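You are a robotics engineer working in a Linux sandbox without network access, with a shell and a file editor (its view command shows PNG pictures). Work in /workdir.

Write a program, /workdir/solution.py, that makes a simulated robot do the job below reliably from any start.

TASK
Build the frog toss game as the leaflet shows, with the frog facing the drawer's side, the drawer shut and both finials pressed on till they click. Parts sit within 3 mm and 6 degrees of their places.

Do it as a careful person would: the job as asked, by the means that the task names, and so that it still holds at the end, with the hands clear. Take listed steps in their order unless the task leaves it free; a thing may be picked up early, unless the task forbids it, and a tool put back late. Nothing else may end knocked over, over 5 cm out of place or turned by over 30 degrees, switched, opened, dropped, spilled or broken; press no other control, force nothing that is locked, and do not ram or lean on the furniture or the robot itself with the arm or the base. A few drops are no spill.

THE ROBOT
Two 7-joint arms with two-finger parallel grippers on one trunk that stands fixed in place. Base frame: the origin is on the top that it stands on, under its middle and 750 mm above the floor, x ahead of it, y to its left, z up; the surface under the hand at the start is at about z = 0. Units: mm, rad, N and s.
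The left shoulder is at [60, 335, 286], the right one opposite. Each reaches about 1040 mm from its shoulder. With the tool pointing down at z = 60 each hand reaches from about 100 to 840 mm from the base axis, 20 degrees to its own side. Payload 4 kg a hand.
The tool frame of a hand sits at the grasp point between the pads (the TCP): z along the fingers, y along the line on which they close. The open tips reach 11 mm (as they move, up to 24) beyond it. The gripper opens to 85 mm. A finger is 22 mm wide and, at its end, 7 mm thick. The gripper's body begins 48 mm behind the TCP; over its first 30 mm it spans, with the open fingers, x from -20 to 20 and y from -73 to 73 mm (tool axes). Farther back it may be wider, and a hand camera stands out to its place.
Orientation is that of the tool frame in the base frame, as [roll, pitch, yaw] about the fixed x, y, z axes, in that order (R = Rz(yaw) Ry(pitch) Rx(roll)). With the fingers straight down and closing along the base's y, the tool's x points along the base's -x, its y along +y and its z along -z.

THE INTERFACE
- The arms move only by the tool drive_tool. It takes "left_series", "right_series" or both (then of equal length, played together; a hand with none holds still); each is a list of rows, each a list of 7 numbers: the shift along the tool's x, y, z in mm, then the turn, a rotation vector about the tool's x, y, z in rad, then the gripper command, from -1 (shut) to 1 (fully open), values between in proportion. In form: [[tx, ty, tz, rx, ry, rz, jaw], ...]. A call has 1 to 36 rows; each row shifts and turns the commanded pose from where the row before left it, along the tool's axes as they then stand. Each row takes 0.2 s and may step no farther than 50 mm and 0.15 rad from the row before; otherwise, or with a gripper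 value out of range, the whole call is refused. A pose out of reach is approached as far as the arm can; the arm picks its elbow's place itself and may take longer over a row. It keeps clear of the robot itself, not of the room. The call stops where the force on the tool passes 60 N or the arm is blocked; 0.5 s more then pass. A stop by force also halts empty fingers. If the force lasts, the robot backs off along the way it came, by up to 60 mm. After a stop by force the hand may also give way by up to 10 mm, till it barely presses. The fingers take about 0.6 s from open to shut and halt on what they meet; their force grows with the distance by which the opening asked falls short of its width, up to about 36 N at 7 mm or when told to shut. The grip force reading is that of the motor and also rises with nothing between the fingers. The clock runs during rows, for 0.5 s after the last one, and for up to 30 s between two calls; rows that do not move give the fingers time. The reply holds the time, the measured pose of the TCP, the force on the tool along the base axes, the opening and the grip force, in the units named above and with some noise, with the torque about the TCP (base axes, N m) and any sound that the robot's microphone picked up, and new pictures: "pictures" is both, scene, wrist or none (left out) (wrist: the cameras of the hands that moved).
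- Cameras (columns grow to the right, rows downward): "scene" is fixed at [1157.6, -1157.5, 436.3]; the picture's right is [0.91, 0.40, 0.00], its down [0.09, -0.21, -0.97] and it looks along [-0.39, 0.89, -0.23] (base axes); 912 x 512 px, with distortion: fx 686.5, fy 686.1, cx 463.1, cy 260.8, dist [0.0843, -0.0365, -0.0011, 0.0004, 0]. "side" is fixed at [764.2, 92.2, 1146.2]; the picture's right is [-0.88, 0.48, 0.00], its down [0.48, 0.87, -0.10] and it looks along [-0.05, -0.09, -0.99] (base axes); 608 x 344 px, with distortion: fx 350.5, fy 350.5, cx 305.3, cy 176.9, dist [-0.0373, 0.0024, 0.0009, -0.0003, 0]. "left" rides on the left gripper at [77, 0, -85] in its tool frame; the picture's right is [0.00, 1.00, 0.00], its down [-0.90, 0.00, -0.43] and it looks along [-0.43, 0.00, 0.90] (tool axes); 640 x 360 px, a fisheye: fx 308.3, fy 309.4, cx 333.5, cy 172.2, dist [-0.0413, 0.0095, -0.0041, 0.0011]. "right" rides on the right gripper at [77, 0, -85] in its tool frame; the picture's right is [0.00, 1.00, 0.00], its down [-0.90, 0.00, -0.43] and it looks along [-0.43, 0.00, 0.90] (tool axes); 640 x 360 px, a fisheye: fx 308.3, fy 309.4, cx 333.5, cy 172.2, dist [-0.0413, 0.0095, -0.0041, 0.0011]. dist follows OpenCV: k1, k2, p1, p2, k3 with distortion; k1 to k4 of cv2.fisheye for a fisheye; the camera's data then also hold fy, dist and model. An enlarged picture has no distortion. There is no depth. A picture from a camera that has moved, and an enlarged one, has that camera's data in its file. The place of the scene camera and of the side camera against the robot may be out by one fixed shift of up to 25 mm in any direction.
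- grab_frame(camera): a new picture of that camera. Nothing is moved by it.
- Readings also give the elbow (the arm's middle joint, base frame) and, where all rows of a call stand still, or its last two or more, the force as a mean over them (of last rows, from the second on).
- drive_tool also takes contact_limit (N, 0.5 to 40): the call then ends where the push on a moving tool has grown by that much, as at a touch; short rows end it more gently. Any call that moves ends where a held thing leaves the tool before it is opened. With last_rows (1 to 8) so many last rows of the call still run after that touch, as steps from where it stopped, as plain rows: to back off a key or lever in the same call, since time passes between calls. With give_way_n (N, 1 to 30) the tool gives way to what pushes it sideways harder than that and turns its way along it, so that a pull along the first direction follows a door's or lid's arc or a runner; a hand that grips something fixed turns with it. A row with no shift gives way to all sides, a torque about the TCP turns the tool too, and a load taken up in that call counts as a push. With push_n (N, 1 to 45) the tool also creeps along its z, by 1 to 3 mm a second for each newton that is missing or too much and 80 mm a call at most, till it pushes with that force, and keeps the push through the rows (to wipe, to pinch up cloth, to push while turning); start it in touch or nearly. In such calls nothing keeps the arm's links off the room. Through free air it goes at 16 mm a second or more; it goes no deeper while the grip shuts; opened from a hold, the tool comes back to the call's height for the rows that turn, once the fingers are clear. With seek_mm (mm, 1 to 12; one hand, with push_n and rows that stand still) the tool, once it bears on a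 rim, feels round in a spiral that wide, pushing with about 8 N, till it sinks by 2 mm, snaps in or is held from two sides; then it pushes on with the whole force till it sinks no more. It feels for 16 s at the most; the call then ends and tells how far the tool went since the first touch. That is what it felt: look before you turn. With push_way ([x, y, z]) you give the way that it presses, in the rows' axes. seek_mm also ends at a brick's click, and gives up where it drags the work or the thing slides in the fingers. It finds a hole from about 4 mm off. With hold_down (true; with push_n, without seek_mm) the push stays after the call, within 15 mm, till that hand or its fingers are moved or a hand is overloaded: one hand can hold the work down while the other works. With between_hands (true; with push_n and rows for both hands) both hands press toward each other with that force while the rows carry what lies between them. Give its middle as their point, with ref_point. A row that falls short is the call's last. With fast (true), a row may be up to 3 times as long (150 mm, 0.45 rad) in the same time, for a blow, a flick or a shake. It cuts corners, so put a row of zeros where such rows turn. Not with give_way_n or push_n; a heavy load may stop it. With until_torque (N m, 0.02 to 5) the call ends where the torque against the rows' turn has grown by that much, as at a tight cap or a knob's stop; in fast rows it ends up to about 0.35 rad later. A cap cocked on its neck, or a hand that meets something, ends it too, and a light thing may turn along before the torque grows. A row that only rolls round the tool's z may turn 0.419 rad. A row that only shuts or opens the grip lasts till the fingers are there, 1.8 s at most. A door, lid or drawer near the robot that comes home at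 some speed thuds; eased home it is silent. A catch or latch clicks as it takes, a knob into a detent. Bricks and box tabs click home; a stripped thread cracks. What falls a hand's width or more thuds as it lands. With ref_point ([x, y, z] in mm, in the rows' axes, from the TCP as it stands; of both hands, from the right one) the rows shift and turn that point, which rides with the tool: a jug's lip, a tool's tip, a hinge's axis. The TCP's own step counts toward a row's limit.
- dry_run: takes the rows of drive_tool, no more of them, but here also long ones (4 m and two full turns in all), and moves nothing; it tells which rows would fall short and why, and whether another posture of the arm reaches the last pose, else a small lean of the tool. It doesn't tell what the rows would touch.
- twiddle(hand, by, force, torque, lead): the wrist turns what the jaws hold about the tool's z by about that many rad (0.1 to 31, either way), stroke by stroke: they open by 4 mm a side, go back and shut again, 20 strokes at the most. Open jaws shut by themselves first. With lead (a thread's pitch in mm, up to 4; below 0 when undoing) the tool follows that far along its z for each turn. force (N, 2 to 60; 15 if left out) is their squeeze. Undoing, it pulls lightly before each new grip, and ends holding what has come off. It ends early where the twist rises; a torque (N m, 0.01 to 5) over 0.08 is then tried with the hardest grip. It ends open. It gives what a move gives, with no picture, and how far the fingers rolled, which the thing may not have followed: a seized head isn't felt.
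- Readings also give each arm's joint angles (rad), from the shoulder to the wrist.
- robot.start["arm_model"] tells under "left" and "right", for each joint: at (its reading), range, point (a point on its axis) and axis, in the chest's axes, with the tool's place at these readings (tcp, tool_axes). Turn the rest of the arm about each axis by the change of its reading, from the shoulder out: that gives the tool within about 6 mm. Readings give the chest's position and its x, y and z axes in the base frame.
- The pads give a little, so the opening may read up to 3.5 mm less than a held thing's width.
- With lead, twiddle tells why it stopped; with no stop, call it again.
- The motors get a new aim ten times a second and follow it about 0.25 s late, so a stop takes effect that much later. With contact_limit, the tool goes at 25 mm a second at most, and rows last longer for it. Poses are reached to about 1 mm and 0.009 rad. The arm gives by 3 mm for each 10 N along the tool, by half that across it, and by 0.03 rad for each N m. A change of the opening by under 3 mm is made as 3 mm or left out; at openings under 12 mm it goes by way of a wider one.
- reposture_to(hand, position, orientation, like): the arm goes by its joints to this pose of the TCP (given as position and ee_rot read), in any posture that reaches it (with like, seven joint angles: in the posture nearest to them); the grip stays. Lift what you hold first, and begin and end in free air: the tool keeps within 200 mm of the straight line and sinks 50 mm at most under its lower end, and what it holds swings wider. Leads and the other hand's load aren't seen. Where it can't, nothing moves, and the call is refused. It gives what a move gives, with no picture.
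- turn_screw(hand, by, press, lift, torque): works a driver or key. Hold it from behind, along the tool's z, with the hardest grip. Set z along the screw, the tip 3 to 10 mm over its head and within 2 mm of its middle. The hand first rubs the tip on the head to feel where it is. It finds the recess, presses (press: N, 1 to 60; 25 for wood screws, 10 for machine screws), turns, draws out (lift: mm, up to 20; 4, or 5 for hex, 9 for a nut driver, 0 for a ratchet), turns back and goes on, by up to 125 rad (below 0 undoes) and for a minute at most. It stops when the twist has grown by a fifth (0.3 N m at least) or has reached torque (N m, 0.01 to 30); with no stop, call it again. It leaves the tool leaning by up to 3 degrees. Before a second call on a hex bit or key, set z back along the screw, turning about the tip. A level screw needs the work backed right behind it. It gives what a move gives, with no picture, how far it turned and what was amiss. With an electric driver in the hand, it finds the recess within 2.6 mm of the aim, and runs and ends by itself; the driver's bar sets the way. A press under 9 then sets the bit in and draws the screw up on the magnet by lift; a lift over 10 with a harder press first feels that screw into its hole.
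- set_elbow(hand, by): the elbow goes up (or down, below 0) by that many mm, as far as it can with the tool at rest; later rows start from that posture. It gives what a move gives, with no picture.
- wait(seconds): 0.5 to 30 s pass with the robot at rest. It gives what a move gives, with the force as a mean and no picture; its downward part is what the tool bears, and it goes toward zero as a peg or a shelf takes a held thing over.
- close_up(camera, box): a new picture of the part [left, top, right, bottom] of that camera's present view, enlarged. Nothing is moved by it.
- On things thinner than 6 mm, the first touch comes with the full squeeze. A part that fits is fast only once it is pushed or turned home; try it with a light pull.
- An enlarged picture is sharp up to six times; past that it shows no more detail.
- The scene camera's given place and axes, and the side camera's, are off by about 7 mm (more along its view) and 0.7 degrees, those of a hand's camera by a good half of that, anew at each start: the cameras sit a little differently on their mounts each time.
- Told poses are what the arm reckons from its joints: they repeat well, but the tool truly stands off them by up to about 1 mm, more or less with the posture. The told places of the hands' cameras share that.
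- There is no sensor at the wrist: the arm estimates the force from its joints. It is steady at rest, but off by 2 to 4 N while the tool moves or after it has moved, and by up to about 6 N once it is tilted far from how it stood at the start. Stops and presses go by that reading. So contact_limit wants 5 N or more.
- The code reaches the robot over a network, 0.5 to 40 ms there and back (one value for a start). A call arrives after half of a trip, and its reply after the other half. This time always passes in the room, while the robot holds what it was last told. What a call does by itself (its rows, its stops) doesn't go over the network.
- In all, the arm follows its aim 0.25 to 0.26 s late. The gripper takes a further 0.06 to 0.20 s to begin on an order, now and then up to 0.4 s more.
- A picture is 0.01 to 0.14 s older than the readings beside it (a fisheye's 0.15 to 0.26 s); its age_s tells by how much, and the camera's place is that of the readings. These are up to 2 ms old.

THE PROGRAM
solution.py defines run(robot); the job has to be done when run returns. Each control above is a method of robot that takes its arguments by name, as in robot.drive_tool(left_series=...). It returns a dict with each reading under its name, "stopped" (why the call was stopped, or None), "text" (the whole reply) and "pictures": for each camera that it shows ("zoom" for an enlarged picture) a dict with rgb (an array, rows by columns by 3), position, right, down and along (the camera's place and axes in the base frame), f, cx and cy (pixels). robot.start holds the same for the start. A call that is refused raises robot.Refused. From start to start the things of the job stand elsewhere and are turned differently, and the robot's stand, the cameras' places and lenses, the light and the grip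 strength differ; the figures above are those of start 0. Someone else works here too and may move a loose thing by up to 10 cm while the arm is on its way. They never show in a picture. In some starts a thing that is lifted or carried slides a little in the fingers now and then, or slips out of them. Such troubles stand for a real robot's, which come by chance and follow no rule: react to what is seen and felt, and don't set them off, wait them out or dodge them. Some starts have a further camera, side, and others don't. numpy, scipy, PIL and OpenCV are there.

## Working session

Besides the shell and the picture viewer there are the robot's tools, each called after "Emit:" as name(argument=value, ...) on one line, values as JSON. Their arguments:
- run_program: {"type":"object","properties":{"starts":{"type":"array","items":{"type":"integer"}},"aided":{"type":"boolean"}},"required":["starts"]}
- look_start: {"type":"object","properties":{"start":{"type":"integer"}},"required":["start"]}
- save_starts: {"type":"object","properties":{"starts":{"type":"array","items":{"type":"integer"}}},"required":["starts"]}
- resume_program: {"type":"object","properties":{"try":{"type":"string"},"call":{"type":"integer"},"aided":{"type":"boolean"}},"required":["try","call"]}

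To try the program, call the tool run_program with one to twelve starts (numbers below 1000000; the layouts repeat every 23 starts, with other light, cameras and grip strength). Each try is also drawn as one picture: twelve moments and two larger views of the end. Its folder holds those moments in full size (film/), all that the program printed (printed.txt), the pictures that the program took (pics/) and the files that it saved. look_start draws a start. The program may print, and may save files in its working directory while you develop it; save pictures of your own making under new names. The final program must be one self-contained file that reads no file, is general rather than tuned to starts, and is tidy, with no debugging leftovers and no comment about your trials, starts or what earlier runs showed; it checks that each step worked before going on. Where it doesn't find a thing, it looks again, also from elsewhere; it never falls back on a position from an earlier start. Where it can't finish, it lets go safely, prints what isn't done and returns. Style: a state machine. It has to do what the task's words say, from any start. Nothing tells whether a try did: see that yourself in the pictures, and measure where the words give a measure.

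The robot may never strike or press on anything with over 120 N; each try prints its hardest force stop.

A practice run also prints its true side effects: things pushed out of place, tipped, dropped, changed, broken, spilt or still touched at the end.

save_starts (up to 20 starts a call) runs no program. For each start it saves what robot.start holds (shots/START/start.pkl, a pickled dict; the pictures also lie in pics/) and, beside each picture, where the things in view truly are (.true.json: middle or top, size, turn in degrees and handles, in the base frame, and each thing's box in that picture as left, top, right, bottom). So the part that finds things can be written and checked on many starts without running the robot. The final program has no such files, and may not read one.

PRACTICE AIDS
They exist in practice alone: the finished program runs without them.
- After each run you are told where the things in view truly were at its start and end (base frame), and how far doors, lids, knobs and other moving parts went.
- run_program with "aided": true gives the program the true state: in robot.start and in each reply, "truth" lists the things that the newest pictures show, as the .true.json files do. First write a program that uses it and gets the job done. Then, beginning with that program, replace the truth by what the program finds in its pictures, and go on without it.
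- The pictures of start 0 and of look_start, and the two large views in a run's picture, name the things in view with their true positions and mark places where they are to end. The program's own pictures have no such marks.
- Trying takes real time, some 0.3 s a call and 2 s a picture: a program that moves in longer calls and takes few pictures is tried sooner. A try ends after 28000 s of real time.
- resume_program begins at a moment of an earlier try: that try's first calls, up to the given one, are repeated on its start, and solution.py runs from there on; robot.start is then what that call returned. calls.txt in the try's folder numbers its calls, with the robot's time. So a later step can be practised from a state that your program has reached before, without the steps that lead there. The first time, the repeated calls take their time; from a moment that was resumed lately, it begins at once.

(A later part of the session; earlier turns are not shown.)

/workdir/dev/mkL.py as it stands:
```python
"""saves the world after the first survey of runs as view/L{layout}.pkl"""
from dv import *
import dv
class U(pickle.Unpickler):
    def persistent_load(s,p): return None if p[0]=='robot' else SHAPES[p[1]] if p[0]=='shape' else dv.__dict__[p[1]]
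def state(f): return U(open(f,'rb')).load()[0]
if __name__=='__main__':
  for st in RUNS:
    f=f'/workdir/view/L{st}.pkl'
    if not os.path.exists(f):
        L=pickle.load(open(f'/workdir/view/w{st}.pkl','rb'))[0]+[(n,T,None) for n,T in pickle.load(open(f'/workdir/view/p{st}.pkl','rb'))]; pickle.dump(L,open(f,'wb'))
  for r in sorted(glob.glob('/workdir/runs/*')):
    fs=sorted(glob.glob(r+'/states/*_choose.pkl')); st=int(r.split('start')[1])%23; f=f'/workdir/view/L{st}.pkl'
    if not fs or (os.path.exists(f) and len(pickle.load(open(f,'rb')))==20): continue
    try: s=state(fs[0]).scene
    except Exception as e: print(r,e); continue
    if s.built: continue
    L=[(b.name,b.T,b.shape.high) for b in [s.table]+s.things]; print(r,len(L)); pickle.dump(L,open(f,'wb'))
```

```bash
cd /workdir && cat src/35_finding.py
```

```text
# --------------------------------------------------------------------------------------
# Finding things: the large ones in views from above, the small ones as lumps of their colour
# --------------------------------------------------------------------------------------

CELL = 6.0
CHART = np.stack(np.meshgrid(np.arange(-60, 1000, CELL), np.arange(-780, 780, CELL), indexing="ij"), -1)


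class Backdrop:
    """What one view shows of the known bodies, worked out on a coarse grid of its pixels."""

    def __init__(self, view, bodies):
        self.view, self.T = view, view.T
        self.stride = 4 if view.lens.model == "fisheye" else 6
        pixels = np.stack(np.meshgrid(*[np.arange(0.0, n + self.stride, self.stride) for n in view.lens.size]), -1)
        rays = view.lens.rays(pixels).reshape(-1, 3) @ self.T[:3, :3].T
        depth, _, colour, _ = cast(self.T[:3, 3], rays, bodies + view.robot_parts)
        depth, self.colour = depth.reshape(pixels.shape[:2]), colour.reshape(pixels.shape[:2])
        self.depth = np.minimum(ndimage.maximum_filter(depth, 2) + 1, ndimage.minimum_filter(depth, 3) + 15)
        light, tray = view.sample(pixels).sum(-1), self.colour == BROWN
        self.too_light_for_tray = tray & (light > 1.5 * np.percentile(light[tray], 30)) if tray.any() else tray

    def evidence(self, points, colour, lenient=False):
        """For each point: whether the view shows it, how well it matches the colour (if lenient, it or
        what is right beside it), and whether what lies behind it might look the same."""
        local = apply(inv(self.T), points)
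        pixels = self.view.lens.project(local)
        seen = self.view.lens.inside(pixels)
        pixels = np.where(seen[:, None], pixels, 0)
        cell, pixel = tuple(np.rint(pixels / self.stride).astype(int).T[::-1]), np.rint(pixels).astype(int)
        seen &= np.linalg.norm(local, axis=1) < self.depth[cell]
        doubtful = ndimage.binary_dilation(CONFUSABLE[colour][self.colour] & ~self.too_light_for_tray, np.ones((3, 3)))[cell]
        match = matches(self.view.smooth, colour)
        if lenient:
            match = cv2.dilate(match, np.ones((2 * self.stride - 5,) * 2, np.uint8))
        return seen, match[pixel[:, 1], pixel[:, 0]], doubtful


def top_view(backdrops, colour, z, unseen=0.0):
    """A chart of how well the level z matches the colour, as a mean over the views."""
    points = np.c_[CHART.reshape(-1, 2), np.full(CHART[..., 0].size, z)]
    total, count = 0.3 * unseen, 0.3
    for backdrop in backdrops:
        seen, match, _ = backdrop.evidence(points, colour)
        total, count = total + seen * ramp(match, 0.4, 0.9), count + seen
    return (total / count).reshape(CHART.shape[:2]).astype(np.float32)


def chart_places(layers, count, turns=range(0, 360, 4)):
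    """The best poses of a pattern. A layer is a chart and rectangles (x, y, weight), the later over the earlier."""
    reach = int(max(np.abs(corners(x, y, 0)).max() for _, patches in layers for x, y, _ in patches) * 1.42 / CELL) + 1
    offsets = np.stack(np.meshgrid(*[np.arange(-reach, reach + 1) * CELL] * 2, indexing="ij"), -1)
    scores = np.zeros((len(turns),) + CHART.shape[:2], np.float32)
    for k, degrees in enumerate(turns):
        local = offsets @ turn(EZ, degrees)[:2, :2]
        for chart, patches in layers:
            kernel, free = np.zeros(local.shape[:2], np.float32), True
            for x, y, weight in patches[::-1]:
                low, high = corners(x, y, 0)[[0, -1], :2]
                inside = ((local >= low) & (local <= high)).all(-1) & free
                kernel[inside], free = weight / max(inside.sum(), 1), free & ~inside
            scores[k] += cv2.filter2D(chart, -1, kernel, borderType=cv2.BORDER_CONSTANT)
    places = []
    for _ in range(count):
        k, i, j = np.unravel_index(scores.argmax(), scores.shape)
        places.append(shift(*CHART[i, j]) @ turn(EZ, turns[k]))
        alike = np.abs((np.array(turns) - turns[k] + 180) % 360 - 180) < 25
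        scores[alike, max(i - 7, 0):i + 8, max(j - 7, 0):j + 8] = -9
    return places


def loose(T, pivot, spread_mm, spread_degrees):
    """A chain for the pose T that may shift along the outer frame's axes and turn about the pivot."""
    return [Joint(shift(*pivot), spread_mm, spread_degrees), moved(T, -np.asarray(pivot))]


def settle(views, name, guesses, spreads, others, reaches, **options):
    """The best fit of a shape from several first guesses: its body, and the share of its edges found."""
    results = []
    for T in guesses:
        body = Body(SHAPES[name], T, name)
        chain = loose(T, body.middle, *spreads)
        share = fit(views, [(body, chain)], chain[:1], others, reaches, **options)[0]
        results.append((body, share))
    return max(results, key=lambda result: result[1])


FLAT = ((10, 10, 0.2), (0.02, 0.02, 3))


def find_cabinet(views):
    """The cabinet. Matching it in all the views also tells how the cameras sit on their mounts."""
    blue = top_view([Backdrop(view, []) for view in views], BLUE, DECK)
    T = chart_places([(blue, [(150, 115, -1), (130, 95, 1)])], 1, range(0, 180, 3))[0]
    mounts = list({view.arm.mount for view in views})
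    for _ in range(2):
        joint = Joint(T, *FLAT)
        fit(views, [(Body(SHAPES["cabinet"], T), [joint])], [joint] + mounts, [], (10, 7, 5, 3))
        cabinet, share = settle(views, "cabinet", [joint.T @ flip for flip in HALF_TURN], FLAT, [], (3, 2))
        T = cabinet.T
    return cabinet, share


def find_table(green):
    """The table's top: the rectangle round the large green regions of a chart."""
    labels, _ = ndimage.label(ndimage.binary_opening(green > 0.3, iterations=2))
    areas = np.bincount(labels[labels > 0])
    region = (areas > 0.1 * areas.max())[labels]
    (x, y), (length, width), degrees = cv2.minAreaRect(CHART[region].astype(np.float32))
    return Body(Shape([box(length / 2, width / 2, (-20, 0), GREEN)], 1e3), shift(x, y) @ turn(EZ, degrees), "table")


def within(top, points, margin):
    """Whether points lie over the table or the cabinet, at least this far from its edge."""
    return (np.abs((points[..., :2] - top.T[:2, 3]) @ top.T[:2, :2]) < top.shape.high[:2] - margin).all(-1)


def bare_table(backdrops, table):
    """A chart that is low where something covers the table."""
    return np.where(within(table, CHART, 6), ramp(top_view(backdrops, GREEN, 0, 0.15), 0, 0.4), np.float32(0.7))


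def find_leaflet(views, backdrops, green, others):
    white = top_view(backdrops, WHITE, 0)
    places = chart_places([(green, [(240, (-30, 80), 1), (210, (0, 150), -1)]), (white, [(240, (-30, 80), -1), (210, (0, 150), 1.5)])], 3)
    return settle(views, "leaflet", places, FLAT, others, (20, 14, 8, 4), outline_only=True)


def find_drawer(views, backdrops, others):
    red, wood = top_view(backdrops, RED, 35), top_view(backdrops, WOOD, 12) + top_view(backdrops, WHITE, 12) / 2
    places = chart_places([(red, [(130, (-30, 30), -0.7), (105, (-12, 4), 1.5)]),
                           (np.minimum(wood, 0.7), [(130, (-40, 180), -1), (100, (0, 150), 1)])], 2)
    return settle(views, "drawer", [moved(T, 6 * EZ) for T in places], ((10, 10, 4), (0.5, 0.5, 3)), others, (12, 7, 3))


def find_tray(views, backdrops, name, green, others):
    """A tray, by its outline and its holders."""
    shape = SHAPES[name]
    x, y = zip(shape.solids[0].low[:2], shape.solids[0].high[:2])
    rim = [np.add(ends, (-24, 24)) for ends in (x, y)]
    holders = [(*zip(s.low[:2], s.high[:2]), 0.1) for s in shape.solids if s.colour == WOOD and s.radius > 14][:6]
    layers = [(top_view(backdrops, BROWN, TRAY, 0.4), [(*rim, -1), (x, y, 1)]), (green, [(*rim, 0.7), (x, y, -1.5)]),
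              (top_view(backdrops, WOOD, 20), holders)]
    places = chart_places(layers, 4, range(0, 360, 3))
    return settle(views, name, places, FLAT, others, (10, 6, 3), most=120)


def coloured_space(backdrops, points, colour, bodies, trust):
    """For points in space: how well the views agree that something of this colour is there (0 to 1).
    A match in front of something that looks alike counts only by the share trust."""
    alive, support, objection = np.arange(len(points)), np.zeros(len(points)), np.zeros(len(points))
    for backdrop in backdrops:
        seen, match, doubtful = backdrop.evidence(points[alive], colour, trust > 0)
        weight = seen * (1.0 if backdrop.view.lens.model == "fisheye" else 3.0)
        support[alive] += weight * np.where(doubtful, trust * match, ramp(match, 0.3, 1))
        objection[alive] += weight * ramp(match, 0.45, 0.1)
        alive = alive[objection[alive] < 2.5]
    alive = alive[gaps(spheres_at(points[alive]), bodies, 2, table=False) > 0.5]
    score = np.zeros(len(points))
    score[alive] = support[alive] / (support[alive] + 3 * objection[alive] + 0.6)
    return score


def lattice(low, high, spacing):
    return np.stack(np.meshgrid(*[np.arange(a, b, spacing) for a, b in zip(low, high)], indexing="ij"), -1)


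class Lump:
    """Something of one colour whose kind and pose aren't known yet."""

    def __init__(self, points, colour):
        self.points, self.colour = points, colour
        self.middle = (points.min(0) + points.max(0)) / 2
        self.size = np.linalg.norm(np.ptp(points, axis=0)) + 6
        low, high = points.min(0) - 4, points.max(0) + 4
        self.body = Body(Shape([box(*zip(low * [1, 1, 0], high), UNKNOWN)], 1e3), np.eye(4), "lump")

    def belongs_to(self, part):
        return np.mean(part.shape.clearance(apply(inv(part.T), self.points)) < 9) > 0.8


def find_lumps(backdrops, colour, bodies, table, low, high, spacing=4.0):
    """Lumps of a colour over the table within a box, the largest first."""
    points = lattice(low, high, spacing)
    over = within(table, points, -10)
    filled = np.zeros(over.shape, bool)
    filled[over] = coloured_space(backdrops, points[over], colour, bodies, 0.0) > 0.6
    labels, _ = ndimage.label(ndimage.binary_dilation(filled), np.ones((3, 3, 3)))
    groups = [points[where][filled[where] & (labels[where] == k + 1)] for k, where in enumerate(ndimage.find_objects(labels))]
    groups.sort(key=len, reverse=True)
    return [Lump(group, colour) for group in groups if len(group) * spacing ** 3 > 900]


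def even_turns(count):
    """Rotations spread evenly over all there are."""
    s = np.arange(count) + 0.5
    r, q, a, b = np.sqrt(s / count), np.sqrt(1 - s / count), 2 * np.pi * s / 2 ** 0.5, 2 * np.pi * s / 1.533751168755
    return Rotation.from_quat(np.c_[r * np.sin(a), r * np.cos(a), q * np.sin(b), q * np.cos(b)]).as_matrix()


def scattered(points, count, apart_by=0.0):
    """Some of the points, each as far as can be from those before it."""
    chosen, distance = [0], np.linalg.norm(points - points[0], axis=1)
    while len(chosen) < count and distance.max() > apart_by:
        chosen.append(distance.argmax())
        distance = np.minimum(distance, np.linalg.norm(points - points[chosen[-1]], axis=1))
    return points[chosen]


@functools.lru_cache(maxsize=None)
def skin(name):
    """Points on the part's surface where it has its main colour."""
    shape = SHAPES[name]
    painted = Shape([s for s in shape.solids if s.colour == KINDS[name][0]], 2.0).marks
    return scattered(painted[shape.clearance(painted) > -0.3], 60)


def misfit(name, A, B):
    """How far two poses of a part are apart (mm, degrees), given that some turns don't change it."""
    middle = shift(*SHAPES[name].middle)
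    return min((apart(A @ middle, B @ S @ middle) for S in KINDS[name][2]), key=lambda d: d[1])


def spins(part):
    """The poses that a part may have without having left its place."""
    return [part.T @ turn(EX, a) for a in range(-40, 50, 10)] if part.name == "wheel" else [part.T]


def lookalikes(name, T):
    """The poses in which a part has much the same outline as in this one."""
    return [T, T @ shift(z=SHAPES[name].solids[0].high[2]) @ turn(EX, 180)] if "post" in name else [T]


def grooves_shown(views, post, others):
    """For each of a post's faces (+x, +y, -x, -y): how clearly the views show a groove (over 0) or none (under 0)."""
    face, votes = lattice((11, -7, 5), (12, 8, post.shape.solids[0].high[2] - 4), 1.0)[0, :, ::4], np.zeros(4)
    for view, k in itertools.product(views, range(4)):
        T, eye = post.T @ turn(EZ, 90 * k), view.T[:3, 3]
        points = apply(T, face)
        to, pixels = points[[0, -1]] - eye, view.project(points)
        depth = cast(eye, unit(to).reshape(-1, 3), [post] + others + view.robot_parts)[0].reshape(2, -1)
        shown = ((np.abs(depth - np.linalg.norm(to, axis=-1)) < 1.5) & (unit(to) @ T[:3, 0] < -0.3)).all(0)
        shown &= view.lens.inside(pixels).all(0) & (np.linalg.norm(pixels[0] - pixels[-1], axis=-1) > 10)
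        if shown.any():
            light = view.sample(pixels[:, shown]).sum(-1) + 30
            uneven = np.median(np.ptp(light, axis=0) / light.max(0))
            votes[k] += np.clip((uneven - 0.24) / 0.16, -1, 1) * min(shown.sum() / 6, 1)
    return votes


def spin_scores(views, part, others):
    """How well the views bear out a part's pose and, for a post, the three further quarter turns about its axis."""
    if "post" not in part.name:
        return np.array([9.0, 0, 0, 0])
    votes = grooves_shown(views, part, others)
    log("grooves", votes)  # dev
    return votes + np.roll(votes, -1)


def respun(views, part, others):
    """A part's pose. That of a post is turned so that its grooves lie where the views show grooves."""
    return part.T @ turn(EZ, 90 * np.argmax(spin_scores(views, part, others) + (0.6, 0, 0, 0)))


class Hull:
    """The space round a lump that its colour may fill, as far as the views can tell."""

    def __init__(self, lump, views, bodies):
        self.spacing = max(1.6, lump.size / 70)
        self.low = np.maximum(lump.points.min(0) - 22, (-1e4, -1e4, -3))
        points = lattice(self.low, lump.points.max(0) + 22, self.spacing)
        backdrops = [Backdrop(view, bodies) for view in views]
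        score = coloured_space(backdrops, points.reshape(-1, 3), lump.colour, bodies, 0.35)
        self.filled = score.reshape(points.shape[:3]) > 0.45
        self.filled |= ndimage.binary_closing(self.filled, iterations=2)
        distance = ndimage.distance_transform_edt(~self.filled) * self.spacing
        self.distance = ndimage.gaussian_filter(distance, 0.8)
        self.slope = np.stack(np.gradient(self.distance, self.spacing), -1)
        self.seeds = scattered(np.vstack([lump.points.mean(0), lump.points]), 12, 17)

    def poses(self, name, count):
        """The poses in which the part fits in best."""
        points = skin(name)
        centre, turns = points.mean(0), even_turns(max(900 // len(KINDS[name][2]), 80))
        R, p = np.tile(turns, (len(self.seeds), 1, 1)), np.repeat(self.seeds, len(turns), axis=0)
        for keep in (1e5, 1e5, 2500, 2500, 1200, 600, 600, 400, 400, 400, 400, 400):
            arms = (points - centre) @ R.transpose(0, 2, 1)
            exact = (arms + p[:, None] - self.low) / self.spacing
            cell = np.clip(np.rint(exact), 0, np.array(self.filled.shape) - 1).astype(int)
            index = tuple(np.moveaxis(cell, -1, 0))
            slope = self.slope[index]
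            out = np.maximum(self.distance[index] + (slope * (exact - cell)).sum(-1) * self.spacing, 0)
            best = np.argsort((out ** 2).mean(1))[:int(keep)]
            R, p, out, J = R[best], p[best], out[best], np.concatenate([slope[best], np.cross(arms[best], slope[best])], -1)
            damping = np.diag([0.5] * 3 + [0.5 * SHAPES[name].radius ** 2] * 3)
            step = np.linalg.solve(J.transpose(0, 2, 1) @ J + damping, -J.transpose(0, 2, 1) @ out[..., None])[..., 0]
            R, p = Rotation.from_rotvec(step[:, 3:]).as_matrix() @ R, p + step[:, :3]
        costs, looks = np.sqrt((out ** 2).mean(1)), []
        for k in np.flatnonzero(costs < min(1.5 * costs[0] + 0.5, 2.5)):
            look = (points - centre) @ R[k].T + p[k]
            if all(SHAPES[name].clearance(apply(inv(other), look)).max() > 0.16 * SHAPES[name].radius for other in looks):
                looks += lookalikes(name, pose(R[k], p[k] - R[k] @ centre))
            if len(looks) >= count:
                break
        return looks


def good_fit(name, views):
    """The share of its edges by which a part is known. The frog's rounded shape is only roughly described."""
    return 0.72 - 0.08 * (name == "frog") - 0.08 * (len(views) > 3)


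def recognise(views, name, guesses, bodies):
    """The best fit of a part among several poses that are right to within a few mm."""
    trials = [settle(views, name, [T], (4, 15), bodies, (3.5, 2), most=90) for T in guesses]
    trials.sort(key=lambda trial: -trial[1])
    body, share = settle(views, name, [respun(views, body, bodies) for body, _ in trials[:3]], (3, 10), bodies, (2, 1.2, 1))
    outside = apply(body.T, skin(name)[skin(name)[:, 2] >= 0])
    return body, share * np.mean(gaps(spheres_at(outside), bodies, 1) > -2.5)
```

```bash
cd /workdir && cat dev/drop.py dev/ds.sh dev/rs.py dev/all.sh; for r in 023 025 026 027; do grep -H "slipped" runs/${r}_*/printed.txt | sed 's/runs\///; s/printed.txt://'; done
```

```text
# ---- stress test: every part is dropped once ----
import random as _random
_follow = Arm.follow
_B = []
_dropped = set()
_rng = _random.Random()
DROP_ONLY = None
_init = Builder.__init__
def _new_init(self, robot):
    _init(self, robot); _B.append(self); _rng.seed(int(abs(robot.start["left_position"][0]) * 1000))
Builder.__init__ = _new_init
def _dropping_follow(self, poses, **options):
    import sys
    b = _B[0]; caller = [sys._getframe(k).f_code.co_name for k in (1, 2)]
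    key = (id(b.step), self.load is b.scene.cabinet)
    if self.load and key not in _dropped and (not DROP_ONLY or self.load.name in DROP_ONLY) and len(poses) > 6 and len(poses) <= 36:
        if caller[0] in ("travel", "shift_cabinet") or (caller[1] == "lift" and _rng.random() < 0.15):
            _dropped.add(key)
            k = _rng.randrange(2, len(poses) - 2); some = poses[:k + 3]; rows = self.rows(some)
            for row in rows[k:]: row[6] = min(2 * (self.width + 9) / OPEN - 1, 1.0)
            reply = self.robot.drive_tool(**{f"{self.name}_series": rows}); self.arrived(reply, some)
            T = some[k] @ self.grip
            log("DROP", self.load.name, "row", k, "of", len(poses), apply(T, self.load.shape.middle).round(), "bottom", round(apply(T, self.load.shape.vertices)[:, 2].min()), "in cabinet frame", apply(inv(b.scene.cabinet.T) @ T, self.load.shape.middle).round())
            self.arrived(self.robot.drive_tool(**{f"{self.name}_series": [[0] * 6 + [-1.0]]}), [self.aim])
            self.stopped = "dropped for the test"
            return False
    return _follow(self, poses, **options)
Arm.follow = _dropping_follow
_give_up = Builder.give_up
def give_up(self):
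    _give_up(self); step = self.step
    log("GAVE UP", step and step.name); print("GAVE UP", step and step.name)
    if not step or step.name in ("tall post", "short post", "drawer"): return self.finish
    self.steps.remove(step); self.plan = None; self.barred = []
    return self.choose
Builder.give_up = give_up
_print = print
def print(*a, **k):
    if k or "GAVE" in str(a[0]) or "Not done" in str(a[0]) or "is built" in str(a[0]): _print(*a, **k)
#!/bin/bash
# ds.sh RUNPREFIX: drops and their setbacks
for r in /workdir/runs/$1*; do echo "== $(basename $r)"; grep -E "\] (DROP|SETBACK|GAVE|EXCEPTION|dragged|hand over)|passed its limit" $r/log.txt | grep -v "for the test\|slipped out\|TEXT" | sed -E 's/^\[ *[0-9.]+ (#[0-9]+)\]/\1/; s/ row [0-9]+ of [0-9]+//; s/ +/ /g; s/\[ /[/g; s/\. / /g; s/\.\]/]/g; s/in cabinet frame/cab/; s/SETBACK //' | cut -c1-${W:-90} | awk '{k=$0; sub(/^#[0-9]+ /,"",k); if(k==p){n++}else{if(n)printf " x%d",n+1; n=0; if($2=="DROP")printf "\n%s",$0; else printf " | %s",$0}; p=k} END{print ""}'; done
"""rs.py RUN:CALL ... renders the loose part of the current step in the choose state at or before the call"""
from mkL import *
from plot import *
def st(spec):
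    r,n=spec.split(':'); fs=[f for f in sorted(glob.glob(f'/workdir/runs/{r}*/states/*_choose.pkl')) if int(os.path.basename(f)[:4])<=int(n)]
    return state(fs[-1])
if __name__=='__main__':
    ims=[]
    for spec in sys.argv[1:]:
        b=st(spec); s=b.scene; C=b.candidates(); P=min(C,key=lambda p:np.linalg.norm(p.middle-b.last_seen)) if C else None
        c=P.middle if P else b.last_seen
        print(spec,b.step.name,P and (P.middle.round(),'y-axis',P.T[:3,1],'z-axis',P.T[:3,2]),[(l.colour,l.middle.round()) for l in s.lumps])
        out=unit((c-s.cabinet.middle)*[1,1,0]+[0.1,0,0])
        im=np.vstack([render(s.obstacles+[s.table],c,c+e,300,0.38) for e in (np.array((-1,0.01,520.)),turn(EZ,50)[:3,:3]@out*400+[0,0,260])])
        cv2.putText(im,spec,(4,16),0,0.5,(0,0,0),2); ims.append(im)
    while len(ims)%4: ims.append(0*ims[0])
    cv2.imwrite('/workdir/view/a.png',np.vstack([np.hstack(ims[i:i+4]) for i in range(0,len(ims),4)]))
#!/bin/bash
cd /workdir/dev; printf '%s\n' "$@" | OMP_NUM_THREADS=1 OPENBLAS_NUM_THREADS=1 xargs -P2 -I{} sh -c 'timeout ${T:-150} python3 why.py {} 2>&1 | tail -4 || true; ' | cut -c1-${W:-420}
023_start21/finial: the finial slipped out of the fingers
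023_start21/finial: the finial slipped out of the fingers
023_start21/finial: the finial slipped out of the fingers
023_start22/finial: the finial slipped out of the fingers
023_start23/drawer: the cabinet slipped out of the fingers
023_start23/front rail: the front rail slipped out of the fingers
026_start28/drawer: the cabinet slipped out of the fingers
027_start26/bridge: the bridge slipped out of the fingers
027_start26/bridge: the bridge slipped out of the fingers
027_start26/bridge: the bridge slipped out of the fingers
027_start26/short post: the short post slipped out of the fingers
027_start29/bridge: the bridge slipped out of the fingers
027_start32/bridge: the bridge slipped out of the fingers
027_start32/tall post: the tall post slipped out of the fingers
027_start40/finial: the finial slipped out of the fingers
027_start41/front rail: the front rail slipped out of the fingers
027_start43/tall post: the tall post slipped out of the fingers
```

```bash
cd /workdir && cat src/40_robot.py
```

```text
# --------------------------------------------------------------------------------------
# The robot
# --------------------------------------------------------------------------------------

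UPPER_ARM, FOREARM, HAND = 420.8, 314.4, 309.5
DOWN = pose(np.diag([-1.0, 1.0, -1.0]))
OPEN = 85.0
ROW_MM, ROW_DEGREES = 48.0, 8.3
STANDOFF = 70.0     # the hand comes in straight from this far


def finger_tip(width):
    """How far the finger tips reach beyond the tool's centre at this opening."""
    return np.sqrt(57.5 ** 2 - (width / 2 - 5.5) ** 2) - 33


class Gripper:
    """The hand's shape at one opening, with fine and coarse sets of spheres that cover it."""

    def __init__(self, width):
        inner, tip, knuckle = width / 2, finger_tip(width), -66 - 23 * width / OPEN

        def link(side, half_x, *joints):
            return Solid(np.vstack([corners(half_x, span(side, y - r, y + r), (z - r, z + r))
                                    for y, z, r in joints]), DARK)

        pads, links = [], []
        for s in SIDES:
            pads += [box(11, span(s, inner, inner + 7), (tip - 37.5, tip), DARK),
                     box(7.5, span(s, inner + 7, inner + 13.5), (tip - 42, tip - 6.5), DARK)]
            follower, coupler = (inner + 7.5, tip - 43.5, 5), (inner + 25.5, tip - 50, 5.5)
            links += [link(s, 14, follower, coupler), link(s, 14, coupler, (61, knuckle, 6)),
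                      link(s, 14, (61, knuckle, 6), (30, -88, 6)), link(s, 19.5, follower, (13.2, -81, 5))]
        body = [Solid(np.vstack([corners(16, 20, (-52, -48)), corners(20, 43, (-101, -84))]), DARK),
                box((-56, -30), 13, (-122, -84), DARK), lathe([(38, -145), (38, -101)], DARK, sides=10),
                box((-46, 70), 46, (-162, -144), DARK), lathe([(48, -HAND - 45), (48, -162)], WHITE, sides=10)]
        camera = [box((64, 100), 14, (-116, -82), DARK), box((30, 80), 14, (-144, -105), DARK)]
        self.shape, self.seen_from_own_camera = Shape(pads + links + body + camera, 1e3), Shape(pads + links, 1e3)
        self.fine = np.vstack([cover(pads, 4, 0), cover(links, 7, 2), cover(body[:4] + camera, 14, 5), wrist_spheres()])
        self.coarse = np.vstack([cover(pads + links, 24, 0), cover(body[:4] + camera, 30, 3), wrist_spheres()])


def cover(solids, spacing, radius):
    """Spheres (x, y, z, radius) along the edges of some solids."""
    points = [np.linspace(s.points[a], s.points[b], int(np.linalg.norm(s.points[a] - s.points[b]) / spacing) + 2)
              for s in solids for a, b in s.edges[:, :2]]
    points = np.vstack(points)
    points = points[np.unique(np.rint(points / (0.6 * spacing)), axis=0, return_index=True)[1]]
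    return spheres_at(points, radius)


def wrist_spheres():
    return np.array([(0, 0, z, 56.0) for z in (-195, -235, -275, -HAND)])


@functools.lru_cache(maxsize=None)
def gripper(width):
    return Gripper(width)


def shoulder_of(side):
    return np.array([60.0, 330.0 * side, 286.0])


def wrist_of(T):
    return T[..., :3, 3] - HAND * T[..., :3, 2]


def overhead(side, x, y, z, degrees):
    """A pose of the left hand with the fingers straight down, or the right hand's mirror image of it."""
    return moved(turn(EZ, degrees * side) @ DOWN, (x, y * side, z))


def posture(side, T, swivel=-12.0):
    """For tool poses (..., 4, 4): joint angles with the elbow up, the elbow's place, and the
    margin in rad that the joints have left. The upper arm has to lean forward, or the shoulder may turn over."""
    R, shoulder = T[..., :3, :3], shoulder_of(side)
    line = wrist_of(T) - shoulder
    reach, ahead = np.linalg.norm(line, axis=-1), unit(line)
    up = unit(EZ - ahead * ahead[..., 2:])
    bulge = np.cos(np.radians(swivel)) * up + side * np.sin(np.radians(swivel)) * np.cross(up, ahead)
    foot = np.minimum((UPPER_ARM ** 2 - FOREARM ** 2 + reach ** 2) / (2 * reach), UPPER_ARM)[..., None]
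    upper = foot * ahead + np.sqrt(UPPER_ARM ** 2 - foot ** 2) * bulge
    fore, hinge = unit(line - upper), np.cross(bulge, ahead)
    wrist = np.stack([np.cross(hinge, fore), hinge, fore], -2) @ (R * [-1, -1, 1])
    level = unit(np.cross(EZ, upper))
    q = np.stack([-side * np.arctan2(upper[..., 1], upper[..., 0]), np.arccos(upper[..., 2] / UPPER_ARM),
                  side * np.arctan2((np.cross(level, hinge) * unit(upper)).sum(-1), (level * hinge).sum(-1)),
                  np.arccos(np.clip((unit(upper) * fore).sum(-1), -1, 1)),
                  side * np.arctan2(wrist[..., 1, 2], wrist[..., 0, 2]), np.arccos(np.clip(wrist[..., 2, 2], -1, 1)),
                  side * np.arctan2(wrist[..., 2, 1], -wrist[..., 2, 0])], -1)
    forward = np.arccos(ahead[..., 2]) - np.arccos(foot[..., 0] / UPPER_ARM)
    margin = np.min([(722 - reach) / 100, 2.45 - q[..., 3], 2.4 - np.abs(q[..., 4]), q[..., 5] - 0.2, 1.98 - q[..., 5],
                     2.9 - np.abs(q[..., 6]), (upper[..., 2] - 20) / 100, forward - 0.13], axis=0)
    return q, shoulder + upper, margin


def sweep(A, B, shares, whole_turns=0):
    """Tool poses on the straight way from A to B; the tool may roll the long way round."""
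    lean = aligning(A[:3, 2], B[:3, 2])
    left = (lean @ A)[:3, :3].T @ B[:3, :3]
    roll = np.arctan2(left[1, 0], left[0, 0]) + 2 * np.pi * whole_turns
    shares = np.asarray(shares, float)[:, None]
    poses = np.tile(np.eye(4), (len(shares), 1, 1))
    poses[:, :3, :3] = (Rotation.from_rotvec(shares * rotvec(lean)).as_matrix() @ A[:3, :3]
                        @ Rotation.from_rotvec(shares * roll * EZ).as_matrix())
    poses[:, :3, 3] = A[:3, 3] + shares * (B[:3, 3] - A[:3, 3])
    return poses


class Leg:
    """A straight stretch of the tool's way."""

    def __init__(self, A, B, whole_turns=0):
        self.A, self.B, self.whole_turns = A, B, whole_turns
        self.mm = np.linalg.norm(B[:3, 3] - A[:3, 3])
        steps = self.at(np.linspace(0, 1, 9))
        self.degrees = 8 * max(apart(steps[k], steps[k + 1])[1] for k in (0, 4, 7))
        self.rows = max(self.mm / ROW_MM, self.degrees / ROW_DEGREES)

    def at(self, shares):
        return sweep(self.A, self.B, shares, self.whole_turns)

    def samples(self, mm, degrees):
        return self.at(np.linspace(0, 1, int(max(self.mm / mm, self.degrees / degrees)) + 2))

    def steps(self, speed=1.0):
        """The poses at the ends of its rows, slow at both ends."""
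        for count in itertools.count(1):
            k = np.arange(count)
            pace = np.minimum(1, np.minimum(k + 0.8, count - k - 0.4) / 1.7)
            if pace.sum() * speed >= self.rows:
                return list(self.at(np.cumsum(pace) / pace.sum()))


class Arm:
    """One arm: what it was told, what it reads, its camera, and what it holds."""

    def __init__(self, robot, name, side):
        self.robot, self.name, self.side = robot, name, side
        self.read(robot.start)
        self.aim, self.opening = self.T, OPEN
        picture = robot.start["pictures"][name]
        self.lens, self.camera = Lens(picture), inv(self.T) @ told_pose(picture)
        self.mount = Joint(np.eye(4), 4.0, 0.5)
        self.load = self.grip = self.held_width = self.stopped = None
        self.clicked = False

    def read(self, reply):
        reading = lambda key: np.array(reply[f"{self.name}_{key}"], float)
        self.T = pose(Rotation.from_euler("xyz", reading("ee_rot")).as_matrix(), reading("position"))
        self.joints, self.elbow = reading("joint angles"), reading("elbow")
        self.force, self.width = reading("ft_force"), float(reading("gripper_width"))

    @property
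    def gripper(self):
        return gripper(int(round(np.clip(self.width, 0, OPEN))))

    @property
    def eye(self):
        """The camera's pose in the tool's frame."""
        return self.camera @ self.mount.T

    def rows(self, poses):
        jaw, rows = float(np.clip(2 * self.opening / OPEN - 1, -1, 1)), []
        for A, B in zip([self.aim] + poses, poses):
            step = inv(A) @ B
            rows.append([*map(float, step[:3, 3]), *map(float, rotvec(step)), jaw])
        return rows

    def arrived(self, reply, poses):
        """Takes in the reply to rows that were to lead through these poses."""
        self.read(reply)
        mm, degrees = apart(poses[-1], self.T)
        lost = reply["stopped"] or mm > 12 or degrees > 4
        self.aim = self.T if lost else poses[-1]
        if self.load:
            self.load.T = self.T @ self.grip
        return not lost

    def follow(self, poses, **options):
        """Leads the tool through the poses; tells whether it got to the end."""
        for k in range(0, len(poses), 36):
            some = poses[k:k + 36]
            reply = self.robot.drive_tool(**{f"{self.name}_series": self.rows(some)}, **options)
            self.clicked |= "snap" in reply["text"] or "click" in reply["text"]
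            self.stopped = reply["stopped"]
            if not self.arrived(reply, some):
                return False
        return True

    def can_follow(self, legs):
        """Asks the robot whether its joints allow this way."""
        poses = [T for leg in legs for T in leg.steps()]
        if not poses:
            return True
        reply = self.robot.dry_run(**{f"{self.name}_series": self.rows(poses[::-(len(poses) // 36 + 1)][::-1])})
        if "short" in reply["text"]: log("dry", reply["text"][:130])  # dev
        return "short" not in reply["text"]

    def straight(self, goal, speed=1.0, rest=0, **options):
        return self.follow(Leg(self.aim, goal).steps(speed) + [goal] * rest, **options)

    def creep(self, goal, row_mm, limit, rest=0):
        """Goes straight to the goal in short rows, but stops where it meets a push of this many N."""
        return self.follow(list(Leg(self.aim, goal).samples(row_mm, row_mm / 2)[1:]) + [goal] * rest, contact_limit=limit)

    def corrected(self, goal):
        """A goal straight ahead, shifted against the way in which the tool now stands aside from its line."""
        ahead, error = unit(goal[:3, 3] - self.aim[:3, 3]), self.T[:3, 3] - self.aim[:3, 3]
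        return moved(goal, -0.7 * np.clip(error - ahead * (error @ ahead), -1.2, 1.2))

    def press(self, force):
        """Pushes straight down with this many N for two seconds."""
        self.follow([self.aim] * 10, push_n=force, push_way=list(map(float, -self.T[2, :3])))
        self.aim = self.T

    def resettle(self):
        """At rest in free air: lets what the arm reads correct the reckoning of what it was told."""
        mm, degrees = apart(self.aim, self.T)
        log("resettle", self.name, (self.T - self.aim)[:3, 3], round(degrees, 2), "q", self.joints, "elbow", (self.elbow - posture(self.side, self.T)[1]).round())  # dev
        self.aim = between(self.aim, self.T, 0.8 if mm > 1.2 or degrees > 0.5 else 0.2)

    def elbows(self, poses):
        """Where the elbow will be at each of the poses: the arm moves its joints as little as it can, so it swivels."""
        swivels, joints, places = np.arange(-90, 70, 0.1)[:, None], self.joints, []
        for T in poses:
            choices, elbows, _ = posture(self.side, np.broadcast_to(T, (len(swivels), 4, 4)), swivels)
            best = np.argmin((((choices - joints + np.pi) % (2 * np.pi) - np.pi) ** 2).sum(1))
            joints = choices[best]
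            places.append(elbows[best])
        return places

    def raise_elbow(self):
        sunk = posture(self.side, self.T, 0)[1][2] - self.elbow[2]
        if sunk > 10:
            self.read(self.robot.set_elbow(hand=self.name, by=float(sunk)))
            log("elbow raised", self.name, round(sunk), (self.elbow - posture(self.side, self.T, 0)[1]).round(), (self.T - self.aim)[:3, 3])  # dev

    def twisted(self, T):
        """Whether the shoulder has turned over, or a joint is wound round otherwise than the pose T needs."""
        return self.joints[1] < -0.05 or np.abs(self.joints - posture(self.side, T)[0])[3:].max() > 2.5

    def reposture(self, T):
        """Goes to a pose by its joints, into the posture with the elbow up."""
        self.read(self.robot.reposture_to(hand=self.name, position=list(T[:3, 3]), like=list(posture(self.side, T)[0]),
                                          orientation=list(Rotation.from_matrix(T[:3, :3]).as_euler("xyz"))))
        self.aim = self.T

    def set_opening(self, width):
        self.opening = width
        return self.follow([self.aim])

    def shut_on(self, width):
        """Shuts the fingers in small steps, so that they don't jerk a thing of this width."""
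        steps = [*np.arange(min(self.opening, width + 10) - 3.2, max(width - 4, 0), -3.2), 0.0]
        self.opening = 0
        reply = self.robot.drive_tool(**{f"{self.name}_series": [[0] * 6 + [float(2 * w / OPEN - 1)] for w in steps]})
        self.arrived(reply, [self.aim])

    def let_go(self, opening):
        """Opens the fingers and draws them back."""
        self.load = None
        self.set_opening(opening)
        self.creep(self.aim @ shift(z=-25), 5.0, 15)
        self.straight(self.aim @ shift(z=25 - STANDOFF), rest=2)
        self.resettle()

    def view(self, picture, wobble=None, others=()):
        """A view from this hand's camera; the wobble stands for what the arm doesn't know of its pose."""
        tool = self.T
        wobble = wobble or Joint(np.eye(4), 0.5, 0.06)
        view = View(picture, [tool, wobble, self.camera, self.mount],
                    [Body(self.gripper.seen_from_own_camera, tool)] + [Body(a.gripper.shape, a.T) for a in others])
        view.arm, view.tool, view.wobble = self, tool, wobble
        return view

    def zoom(self, point, size):
        """An enlarged picture of about this many mm round a point, or None if that is out of view."""
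        local = apply(inv(self.T @ self.eye), point)
        middle = self.lens.project(local)
        half = np.clip(self.lens.f[0] * np.arctan(size / 2 / np.linalg.norm(local)), 53, self.lens.size[1] / 2 - 1)
        rim = np.array([66, 0])     # the fisheye's corners can't be enlarged
        if not self.lens.inside(middle, rim - half / 2):
            return None
        middle = np.clip(middle, rim + half, self.lens.size - rim - half)
        frame = [int(round(v)) for v in (*(middle - half), *(middle + half))]
        picture = self.robot.close_up(camera=self.name, box=frame)["pictures"]["zoom"]
        if picture["f"] < 250: log("WIDE zoom", frame, picture["f"])  # dev
        return picture
```

```bash
cd /workdir && for r in runs/02[3567]_*; do awk -v R=$(basename $r) '/STATE (grasp|lift|carry|put_down|shift_cabinet|line_up|insert)/{st=$0} /STATE lift|STATE shift_cabinet/{t0=$0} /TEXT.*(left the|leaves|slip|lost)/{tx=$0} /SETBACK.*slipped/{print R, "|", substr(t0,1,40), "|", substr(st,1,40), "|", substr($0,1,18)}' $r/log.txt; done; grep -h -m3 "TEXT" runs/027_start41/log.txt | cut -c1-250; cat dev/hook.py
```

```text
023_start21 | [ 681.9 #515] STATE lift finial | [ 728.0 #539] STATE line_up finial | [ 762.1 #572] SETB
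023_start21 | [ 773.0 #578] STATE lift finial | [ 782.6 #584] STATE line_up finial | [ 818.7 #619] SETB
023_start21 | [ 888.1 #648] STATE lift finial | [ 934.0 #670] STATE line_up finial | [ 976.7 #706] SETB
023_start22 | [ 761.1 #583] STATE lift finial | [ 843.7 #623] STATE line_up finial | [ 890.5 #659] SETB
023_start23 | [ 119.3 #93] STATE shift_cabinet drawer | [ 119.3 #93] STATE shift_cabinet drawer | [ 131.5 #98] SETBA
023_start23 | [ 655.5 #480] STATE lift front rail | [ 655.5 #480] STATE lift front rail | [ 673.0 #498] SETB
026_start28 | [ 175.1 #107] STATE shift_cabinet drawer | [ 175.1 #107] STATE shift_cabinet drawer | [ 185.9 #111] SETB
027_start26 | [ 289.6 #214] STATE lift bridge | [ 292.3 #215] STATE carry bridge | [ 299.1 #220] SETB
027_start26 | [ 382.2 #278] STATE lift bridge | [ 382.2 #278] STATE lift bridge | [ 390.8 #282] SETB
027_start26 | [ 427.9 #298] STATE lift bridge | [ 430.6 #299] STATE put_down bridge | [ 438.7 #304] SETB
027_start26 | [ 629.5 #450] STATE lift short post | [ 632.2 #451] STATE carry short post | [ 639.5 #455] SETB
027_start29 | [ 330.3 #234] STATE lift bridge | [ 333.1 #235] STATE carry bridge | [ 338.5 #240] SETB
027_start32 | [ 442.6 #308] STATE lift bridge | [ 445.4 #309] STATE put_down bridge | [ 456.1 #314] SETB
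027_start32 | [ 620.0 #427] STATE lift tall post | [ 622.7 #428] STATE carry tall post | [ 627.1 #431] SETB
027_start40 | [ 823.0 #564] STATE lift finial | [ 825.5 #565] STATE carry finial | [ 829.0 #568] SETB
027_start41 | [1017.2 #770] STATE lift front rail | [1017.2 #770] STATE lift front rail | [1023.1 #773] SETB
027_start43 | [ 436.9 #296] STATE lift tall post | [ 439.6 #297] STATE carry tall post | [ 448.4 #302] SETB
[ 509.1 #323] TEXT drive_tool the right upper arm leant on something, up to 4 N
[ 554.4 #359] TEXT drive_tool the right upper arm leant on something, up to 47 N | hardest press of base, trunk or arm so far: 47 N
[ 557.0 #362] TEXT drive_tool the right upper arm leant on something, up to 35 N | hardest press of base, trunk or arm so far: 47 N


# ---- development only ----
import time as _time, pickle as _pickle
np.set_printoptions(precision=2, suppress=True, linewidth=170)
_log = open("log.txt", "w")
_clock = [0.0, 0]
def log(*a):
    print(f"[{_clock[0]:6.1f} #{_clock[1]}]", *a, file=_log, flush=True)
class Spy:
    def __init__(self, robot):
        self._r = robot; self.start = robot.start; self.Refused = robot.Refused; self.truth = {}; self.n = 0
    def __getattr__(self, name):
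        f = getattr(self._r, name)
        def call(**k):
            r = f(**k); _clock[1] += 1
            _clock[0] = r.get("clock", _clock[0])
            if r.get("stopped"): log("STOP", name, r["stopped"])
            extra = [l for l in r["text"].split("\n") if not l.startswith(("left_", "right_", "chest", "clock")) and "joints allow" not in l and l.strip()]
            if extra and name not in ("close_up", "grab_frame", "dry_run") and not r.get("stopped"): log("TEXT", name, " | ".join(extra)[:300])
            elif extra and r.get("stopped") and len(extra) > 1: log("TEXT", name, " | ".join(extra[1:])[:300])
            return r
        return call
def show(T): return f'{T[:3,3]} head {heading(T):.1f} tilt {angle(T[:3,2],EZ):.1f}'
def off(j): o=j.offset; return np.r_[o[:3],np.degrees(o[3:])]
import os as _os
_os.makedirs('snaps',exist_ok=True); _os.makedirs('states',exist_ok=True)
def snap(tag,views,bodies,others):
    ims=[]
    for view in views:
        im=view.rgb[...,::-1].copy()
        for k,b in enumerate(bodies):
            e=Edges(view,b,[b.T],list(bodies)+list(others),1.0,most=300)
            if e.count:
                for p in view.project(apply(b.T,e.marks)): cv2.circle(im,(int(round(p[0]*4)),int(round(p[1]*4))),5,(255,0,255) if k==0 else (0,255,255),-1,cv2.LINE_AA,2)
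        ims.append(cv2.resize(im,(int(im.shape[1]*520/im.shape[0]),520),interpolation=cv2.INTER_AREA))
    if ims: cv2.imwrite(f'snaps/{_clock[1]:04d}_{tag}.jpg',np.hstack(ims))
class _P(_pickle.Pickler):
    def persistent_id(self,o):
        if isinstance(o,Spy): return ('robot',)
        if isinstance(o,Shape):
            for n,s in SHAPES.items():
                if s is o: return ('shape',n)
        if isinstance(o,type) and o.__name__ in ('Builder','Scene','Arm','Body','Shape','Solid','Step','Plan','Joint','Lens','Lump','View'): return ('class',o.__name__)
def checkpoint(b,state):
    if state.__name__ in ('choose','carry','put_down','push_finial','recover','line_up','finish','inspect','grasp'):
        with open(f'states/{_clock[1]:04d}_{state.__name__}.pkl','wb') as f: _P(f).dump((b,state.__name__,list(_clock)))
def restore(robot,path):
    class U(_pickle.Unpickler):
        def persistent_load(self,p): return robot if p[0]=='robot' else SHAPES[p[1]] if p[0]=='shape' else globals()[p[1]]
    b,name,c=U(open(path,'rb')).load(); _clock[:]=c
    return b,name
Step.doubted = False
```

```bash
cd /workdir && ls runs/029_start47/snaps | awk -F_ '$1>1100' | tr '\n' ' ' | cut -c1-1500; cat dev/sn.py; cat dev/mkL.py; cat dev/fake.py
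```

```text
1119_found.jpg 1155_found.jpg 1182_found.jpg 1294_standoff.jpg 1438_found.jpg 1558_found.jpg 1567_standoff.jpg 1602_standoff.jpg 1651_found.jpg 1697_found.jpg 1765_found.jpg 1768_standoff.jpg 1990_standoff.jpg 2045_found.jpg 2048_standoff.jpg 2059_grip.jpg 2062_grip.jpg 2066_grip.jpg 2072_check.jpg 2081_check.jpg 2084_standoff.jpg 2788_inspect.jpg 2796_check.jpg 2809_inspect.jpg 
import sys,glob,cv2,numpy as np
# sn.py RUNDIRGLOB n1 n2 ... -> view/a.png (stack of snaps)
run=glob.glob(f'/workdir/runs/{sys.argv[1]}*')[0]
ims=[cv2.imread(f) for n in sys.argv[2:] for f in sorted(glob.glob(f'{run}/snaps/{int(n):04d}_*'))]
rows=[];row=[]
for im in ims:
    if row and sum(i.shape[1] for i in row)+im.shape[1]>1600: rows.append(row);row=[]
    row.append(im)
rows.append(row)
W=max(sum(i.shape[1] for i in r) for r in rows)
out=np.vstack([np.hstack(r+[np.zeros((r[0].shape[0],W-sum(i.shape[1] for i in r),3),np.uint8)]) for r in rows])
cv2.imwrite('/workdir/view/a.png',out)
"""saves the world after the first survey of runs as view/L{layout}.pkl"""
from dv import *
import dv
class U(pickle.Unpickler):
    def persistent_load(s,p): return None if p[0]=='robot' else SHAPES[p[1]] if p[0]=='shape' else dv.__dict__[p[1]]
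def state(f): return U(open(f,'rb')).load()[0]
if __name__=='__main__':
  for st in RUNS:
    f=f'/workdir/view/L{st}.pkl'
    if not os.path.exists(f):
        L=pickle.load(open(f'/workdir/view/w{st}.pkl','rb'))[0]+[(n,T,None) for n,T in pickle.load(open(f'/workdir/view/p{st}.pkl','rb'))]; pickle.dump(L,open(f,'wb'))
  for r in sorted(glob.glob('/workdir/runs/*')):
    fs=sorted(glob.glob(r+'/states/*_choose.pkl')); st=int(r.split('start')[1])%23; f=f'/workdir/view/L{st}.pkl'
    if not fs or (os.path.exists(f) and len(pickle.load(open(f,'rb')))==20): continue
    try: s=state(fs[0]).scene
    except Exception as e: print(r,e); continue
    if s.built: continue
    L=[(b.name,b.T,b.shape.high) for b in [s.table]+s.things]; print(r,len(L)); pickle.dump(L,open(f,'wb'))
"""Runs the state machine with perfect perception and a kinematic arm."""
import sys; sys.path.insert(0,'/workdir/dev')
import dv; from dv import *
import io,collections
G=dv.__dict__
VERB=os.environ.get('V')
LOG=[]
def _log(*a):
    LOG.append(' '.join(map(str,a)))
    if VERB and a[0] not in ('resettle','grasp','grip','line up','entry','entered','inserted','short','check','standoff','lowered'): print('   ',LOG[-1][:200])
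G.update(log=_log,snap=lambda *a:None,checkpoint=lambda *a:None)
dv.grooves_shown=lambda *a:np.zeros(4)
class FView:
    def __init__(s,T): s.T=T; s.wobble=Joint(np.eye(4),1,1)
CAM=pose(np.c_[[0,1,0],unit([-0.9,0,-0.43]),unit([-0.43,0,0.9])],(77,0,-85))
class W: pass
class FArm(Arm):
    def __init__(s,robot,name,side):
        s.robot,s.name,s.side=robot,name,side; s.T=s.aim=overhead(side,*SURVEY[-1]); s.opening=s.width=OPEN; s.camera=CAM
        s.mount=Joint(np.eye(4),4,.5); s.load=s.grip=s.held_width=s.stopped=None; s.clicked=False; s.force=np.zeros(3); s.upd()
    def upd(s): s.joints,s.elbow,_=posture(s.side,s.T)
    def follow(s,poses,**o):
        W.rows+=len(poses)+3; b=W.b
        s.width=s.opening if s.opening>0 else (s.held_width if s.load else b.plan.width if b.state=='grasp' else 6 if b.state=='hand_over' else 0)
        P=np.array(poses); sl=posture(s.side,P)[2].min()
        if sl<-0.15: W.notes.append(f'slack {sl:.2f} in {b.state} {b.step and b.step.name}')
        others=[x for x in b.scene.things if x is not s.load and x is not (b.plan and b.plan.part) and x is not (b.step and b.step.part)]
        sp=spread(P,s.gripper.fine); g=min((gaps(sp,[x],2,table=False).min(),x.name) for x in others); g=min(g,(gaps(sp,[],2).min(),'table'))
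        if g[0]<0.5: W.notes.append(f'hand gap {g[0]:.1f} {g[1]} in {b.state} {b.step and b.step.name}')
        el=s.elbows(poses); g=min(gaps(limb_spheres(s.side,e,T),b.scene.things,30).min() for e,T in zip(el,poses))
        if g<22: W.notes.append(f'limb gap {g:.0f} in {b.state} {b.step and b.step.name}')
        s.T=s.aim=poses[-1]; sw=np.arange(-90,70,0.1)[:,None]; q,e,_=posture(s.side,np.broadcast_to(s.T,(len(sw),4,4)),sw); k=np.linalg.norm(e-el[-1],axis=1).argmin(); s.joints,s.elbow=q[k],e[k]
        if s.load: s.load.T=s.T@s.grip
        if s.load and s.load.name=='finial' and b.state=='insert': s.clicked=True
        return True
    def can_follow(s,legs): W.dry+=1; return True
    def press(s,f): pass
    def raise_elbow(s): W.notes.append('raise'); s.joints,s.elbow,_=posture(s.side,s.T,0)
    def resettle(s): pass
    def reposture(s,T): pass
    def shut_on(s,w): s.opening=0; s.follow([s.aim])
    def zoom(s,*a): return True
    def view(s,p,wobble=None,others=()): W.pics+=1; return FView(s.T@s.camera)
G['Arm']=FArm
G['settle']=lambda views,name,guesses,*a,**k:(Body(SHAPES[name],guesses[len(guesses)//2],name),1.0)
def _fit(views,targets,*a,**k):
    for b,ch in targets: b.T=chain_pose(ch)[0]
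    return [1.0]*len(targets)
G['fit']=_fit
Scene.view=lambda s,arm,*a,**k: arm.view(None)
def _survey(s):
    if s.table is None:
        B=W.B; s.table,s.cabinet=B[:2]; s.fixtures=[b for b in B if b.name in('brass tray','wood tray')]+[b for b in B if b.name=='leaflet']; s.loose=[b for b in B if b.name in KINDS]
    else: s.get_ready()
Scene.survey=_survey
Scene.look_again=lambda s,part,g=(): bool(s.look_round(part.middle,100,3,(),part))
Scene.search=lambda s,p:None
class Rob:
    class Refused(Exception): pass
def _log2(*a):
    if a[0]=='STATE':
        W.b.state=a[1]; W.states.append((a[1],a[2],time.time()))
    _log(*a)
G['log']=_log2
def load_world(st):
    L=pickle.load(open(f'/workdir/view/L{st}.pkl','rb'))
    return [Body(SHAPES[n] if n!='table' else Shape([box(h[0],h[1],(-20,0),GREEN)],1e3),T,n) for n,T,h in L]
def simulate(B,tag):
    W.B=B; W.rows=W.dry=W.pics=0; W.notes=[]; W.states=[]; LOG.clear(); t0=time.time()
    b=W.b=Builder(Rob()); c0=B[1].T.copy()
    import contextlib; buf=io.StringIO()
    with contextlib.redirect_stdout(sys.stdout if VERB else buf): b.run()
    slow=[f'{s[0]}/{s[1]} {n[2]-s[2]:.0f}s' for s,n in zip(W.states,W.states[1:]) if n[2]-s[2]>12]
    rest=[s[1] for s in W.states if s[0]=='put_down']; nowatch=sum(l.startswith('watch None') for l in LOG)
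    print(f'== {tag}: cab {c0[:2,3].round()},{heading(c0):.0f} -> {B[1].T[:2,3].round()},{heading(B[1].T):.0f} rows {W.rows} dry {W.dry} cpu {time.time()-t0:.0f} rests {rest} nowatch {nowatch}',slow)
    print('     ',' | '.join(f'{k} x{v}' for k,v in collections.Counter(buf.getvalue().strip().split('\n')+W.notes).items())[:600],flush=True)
if __name__=='__main__':
    for st in sys.argv[1:]: simulate(load_world(st),st)
```

```bash
cd /workdir && python3 dev/sn.py 029_start47 1182 1438 1558 1651 1765 2045
```

```text
(no output)
```

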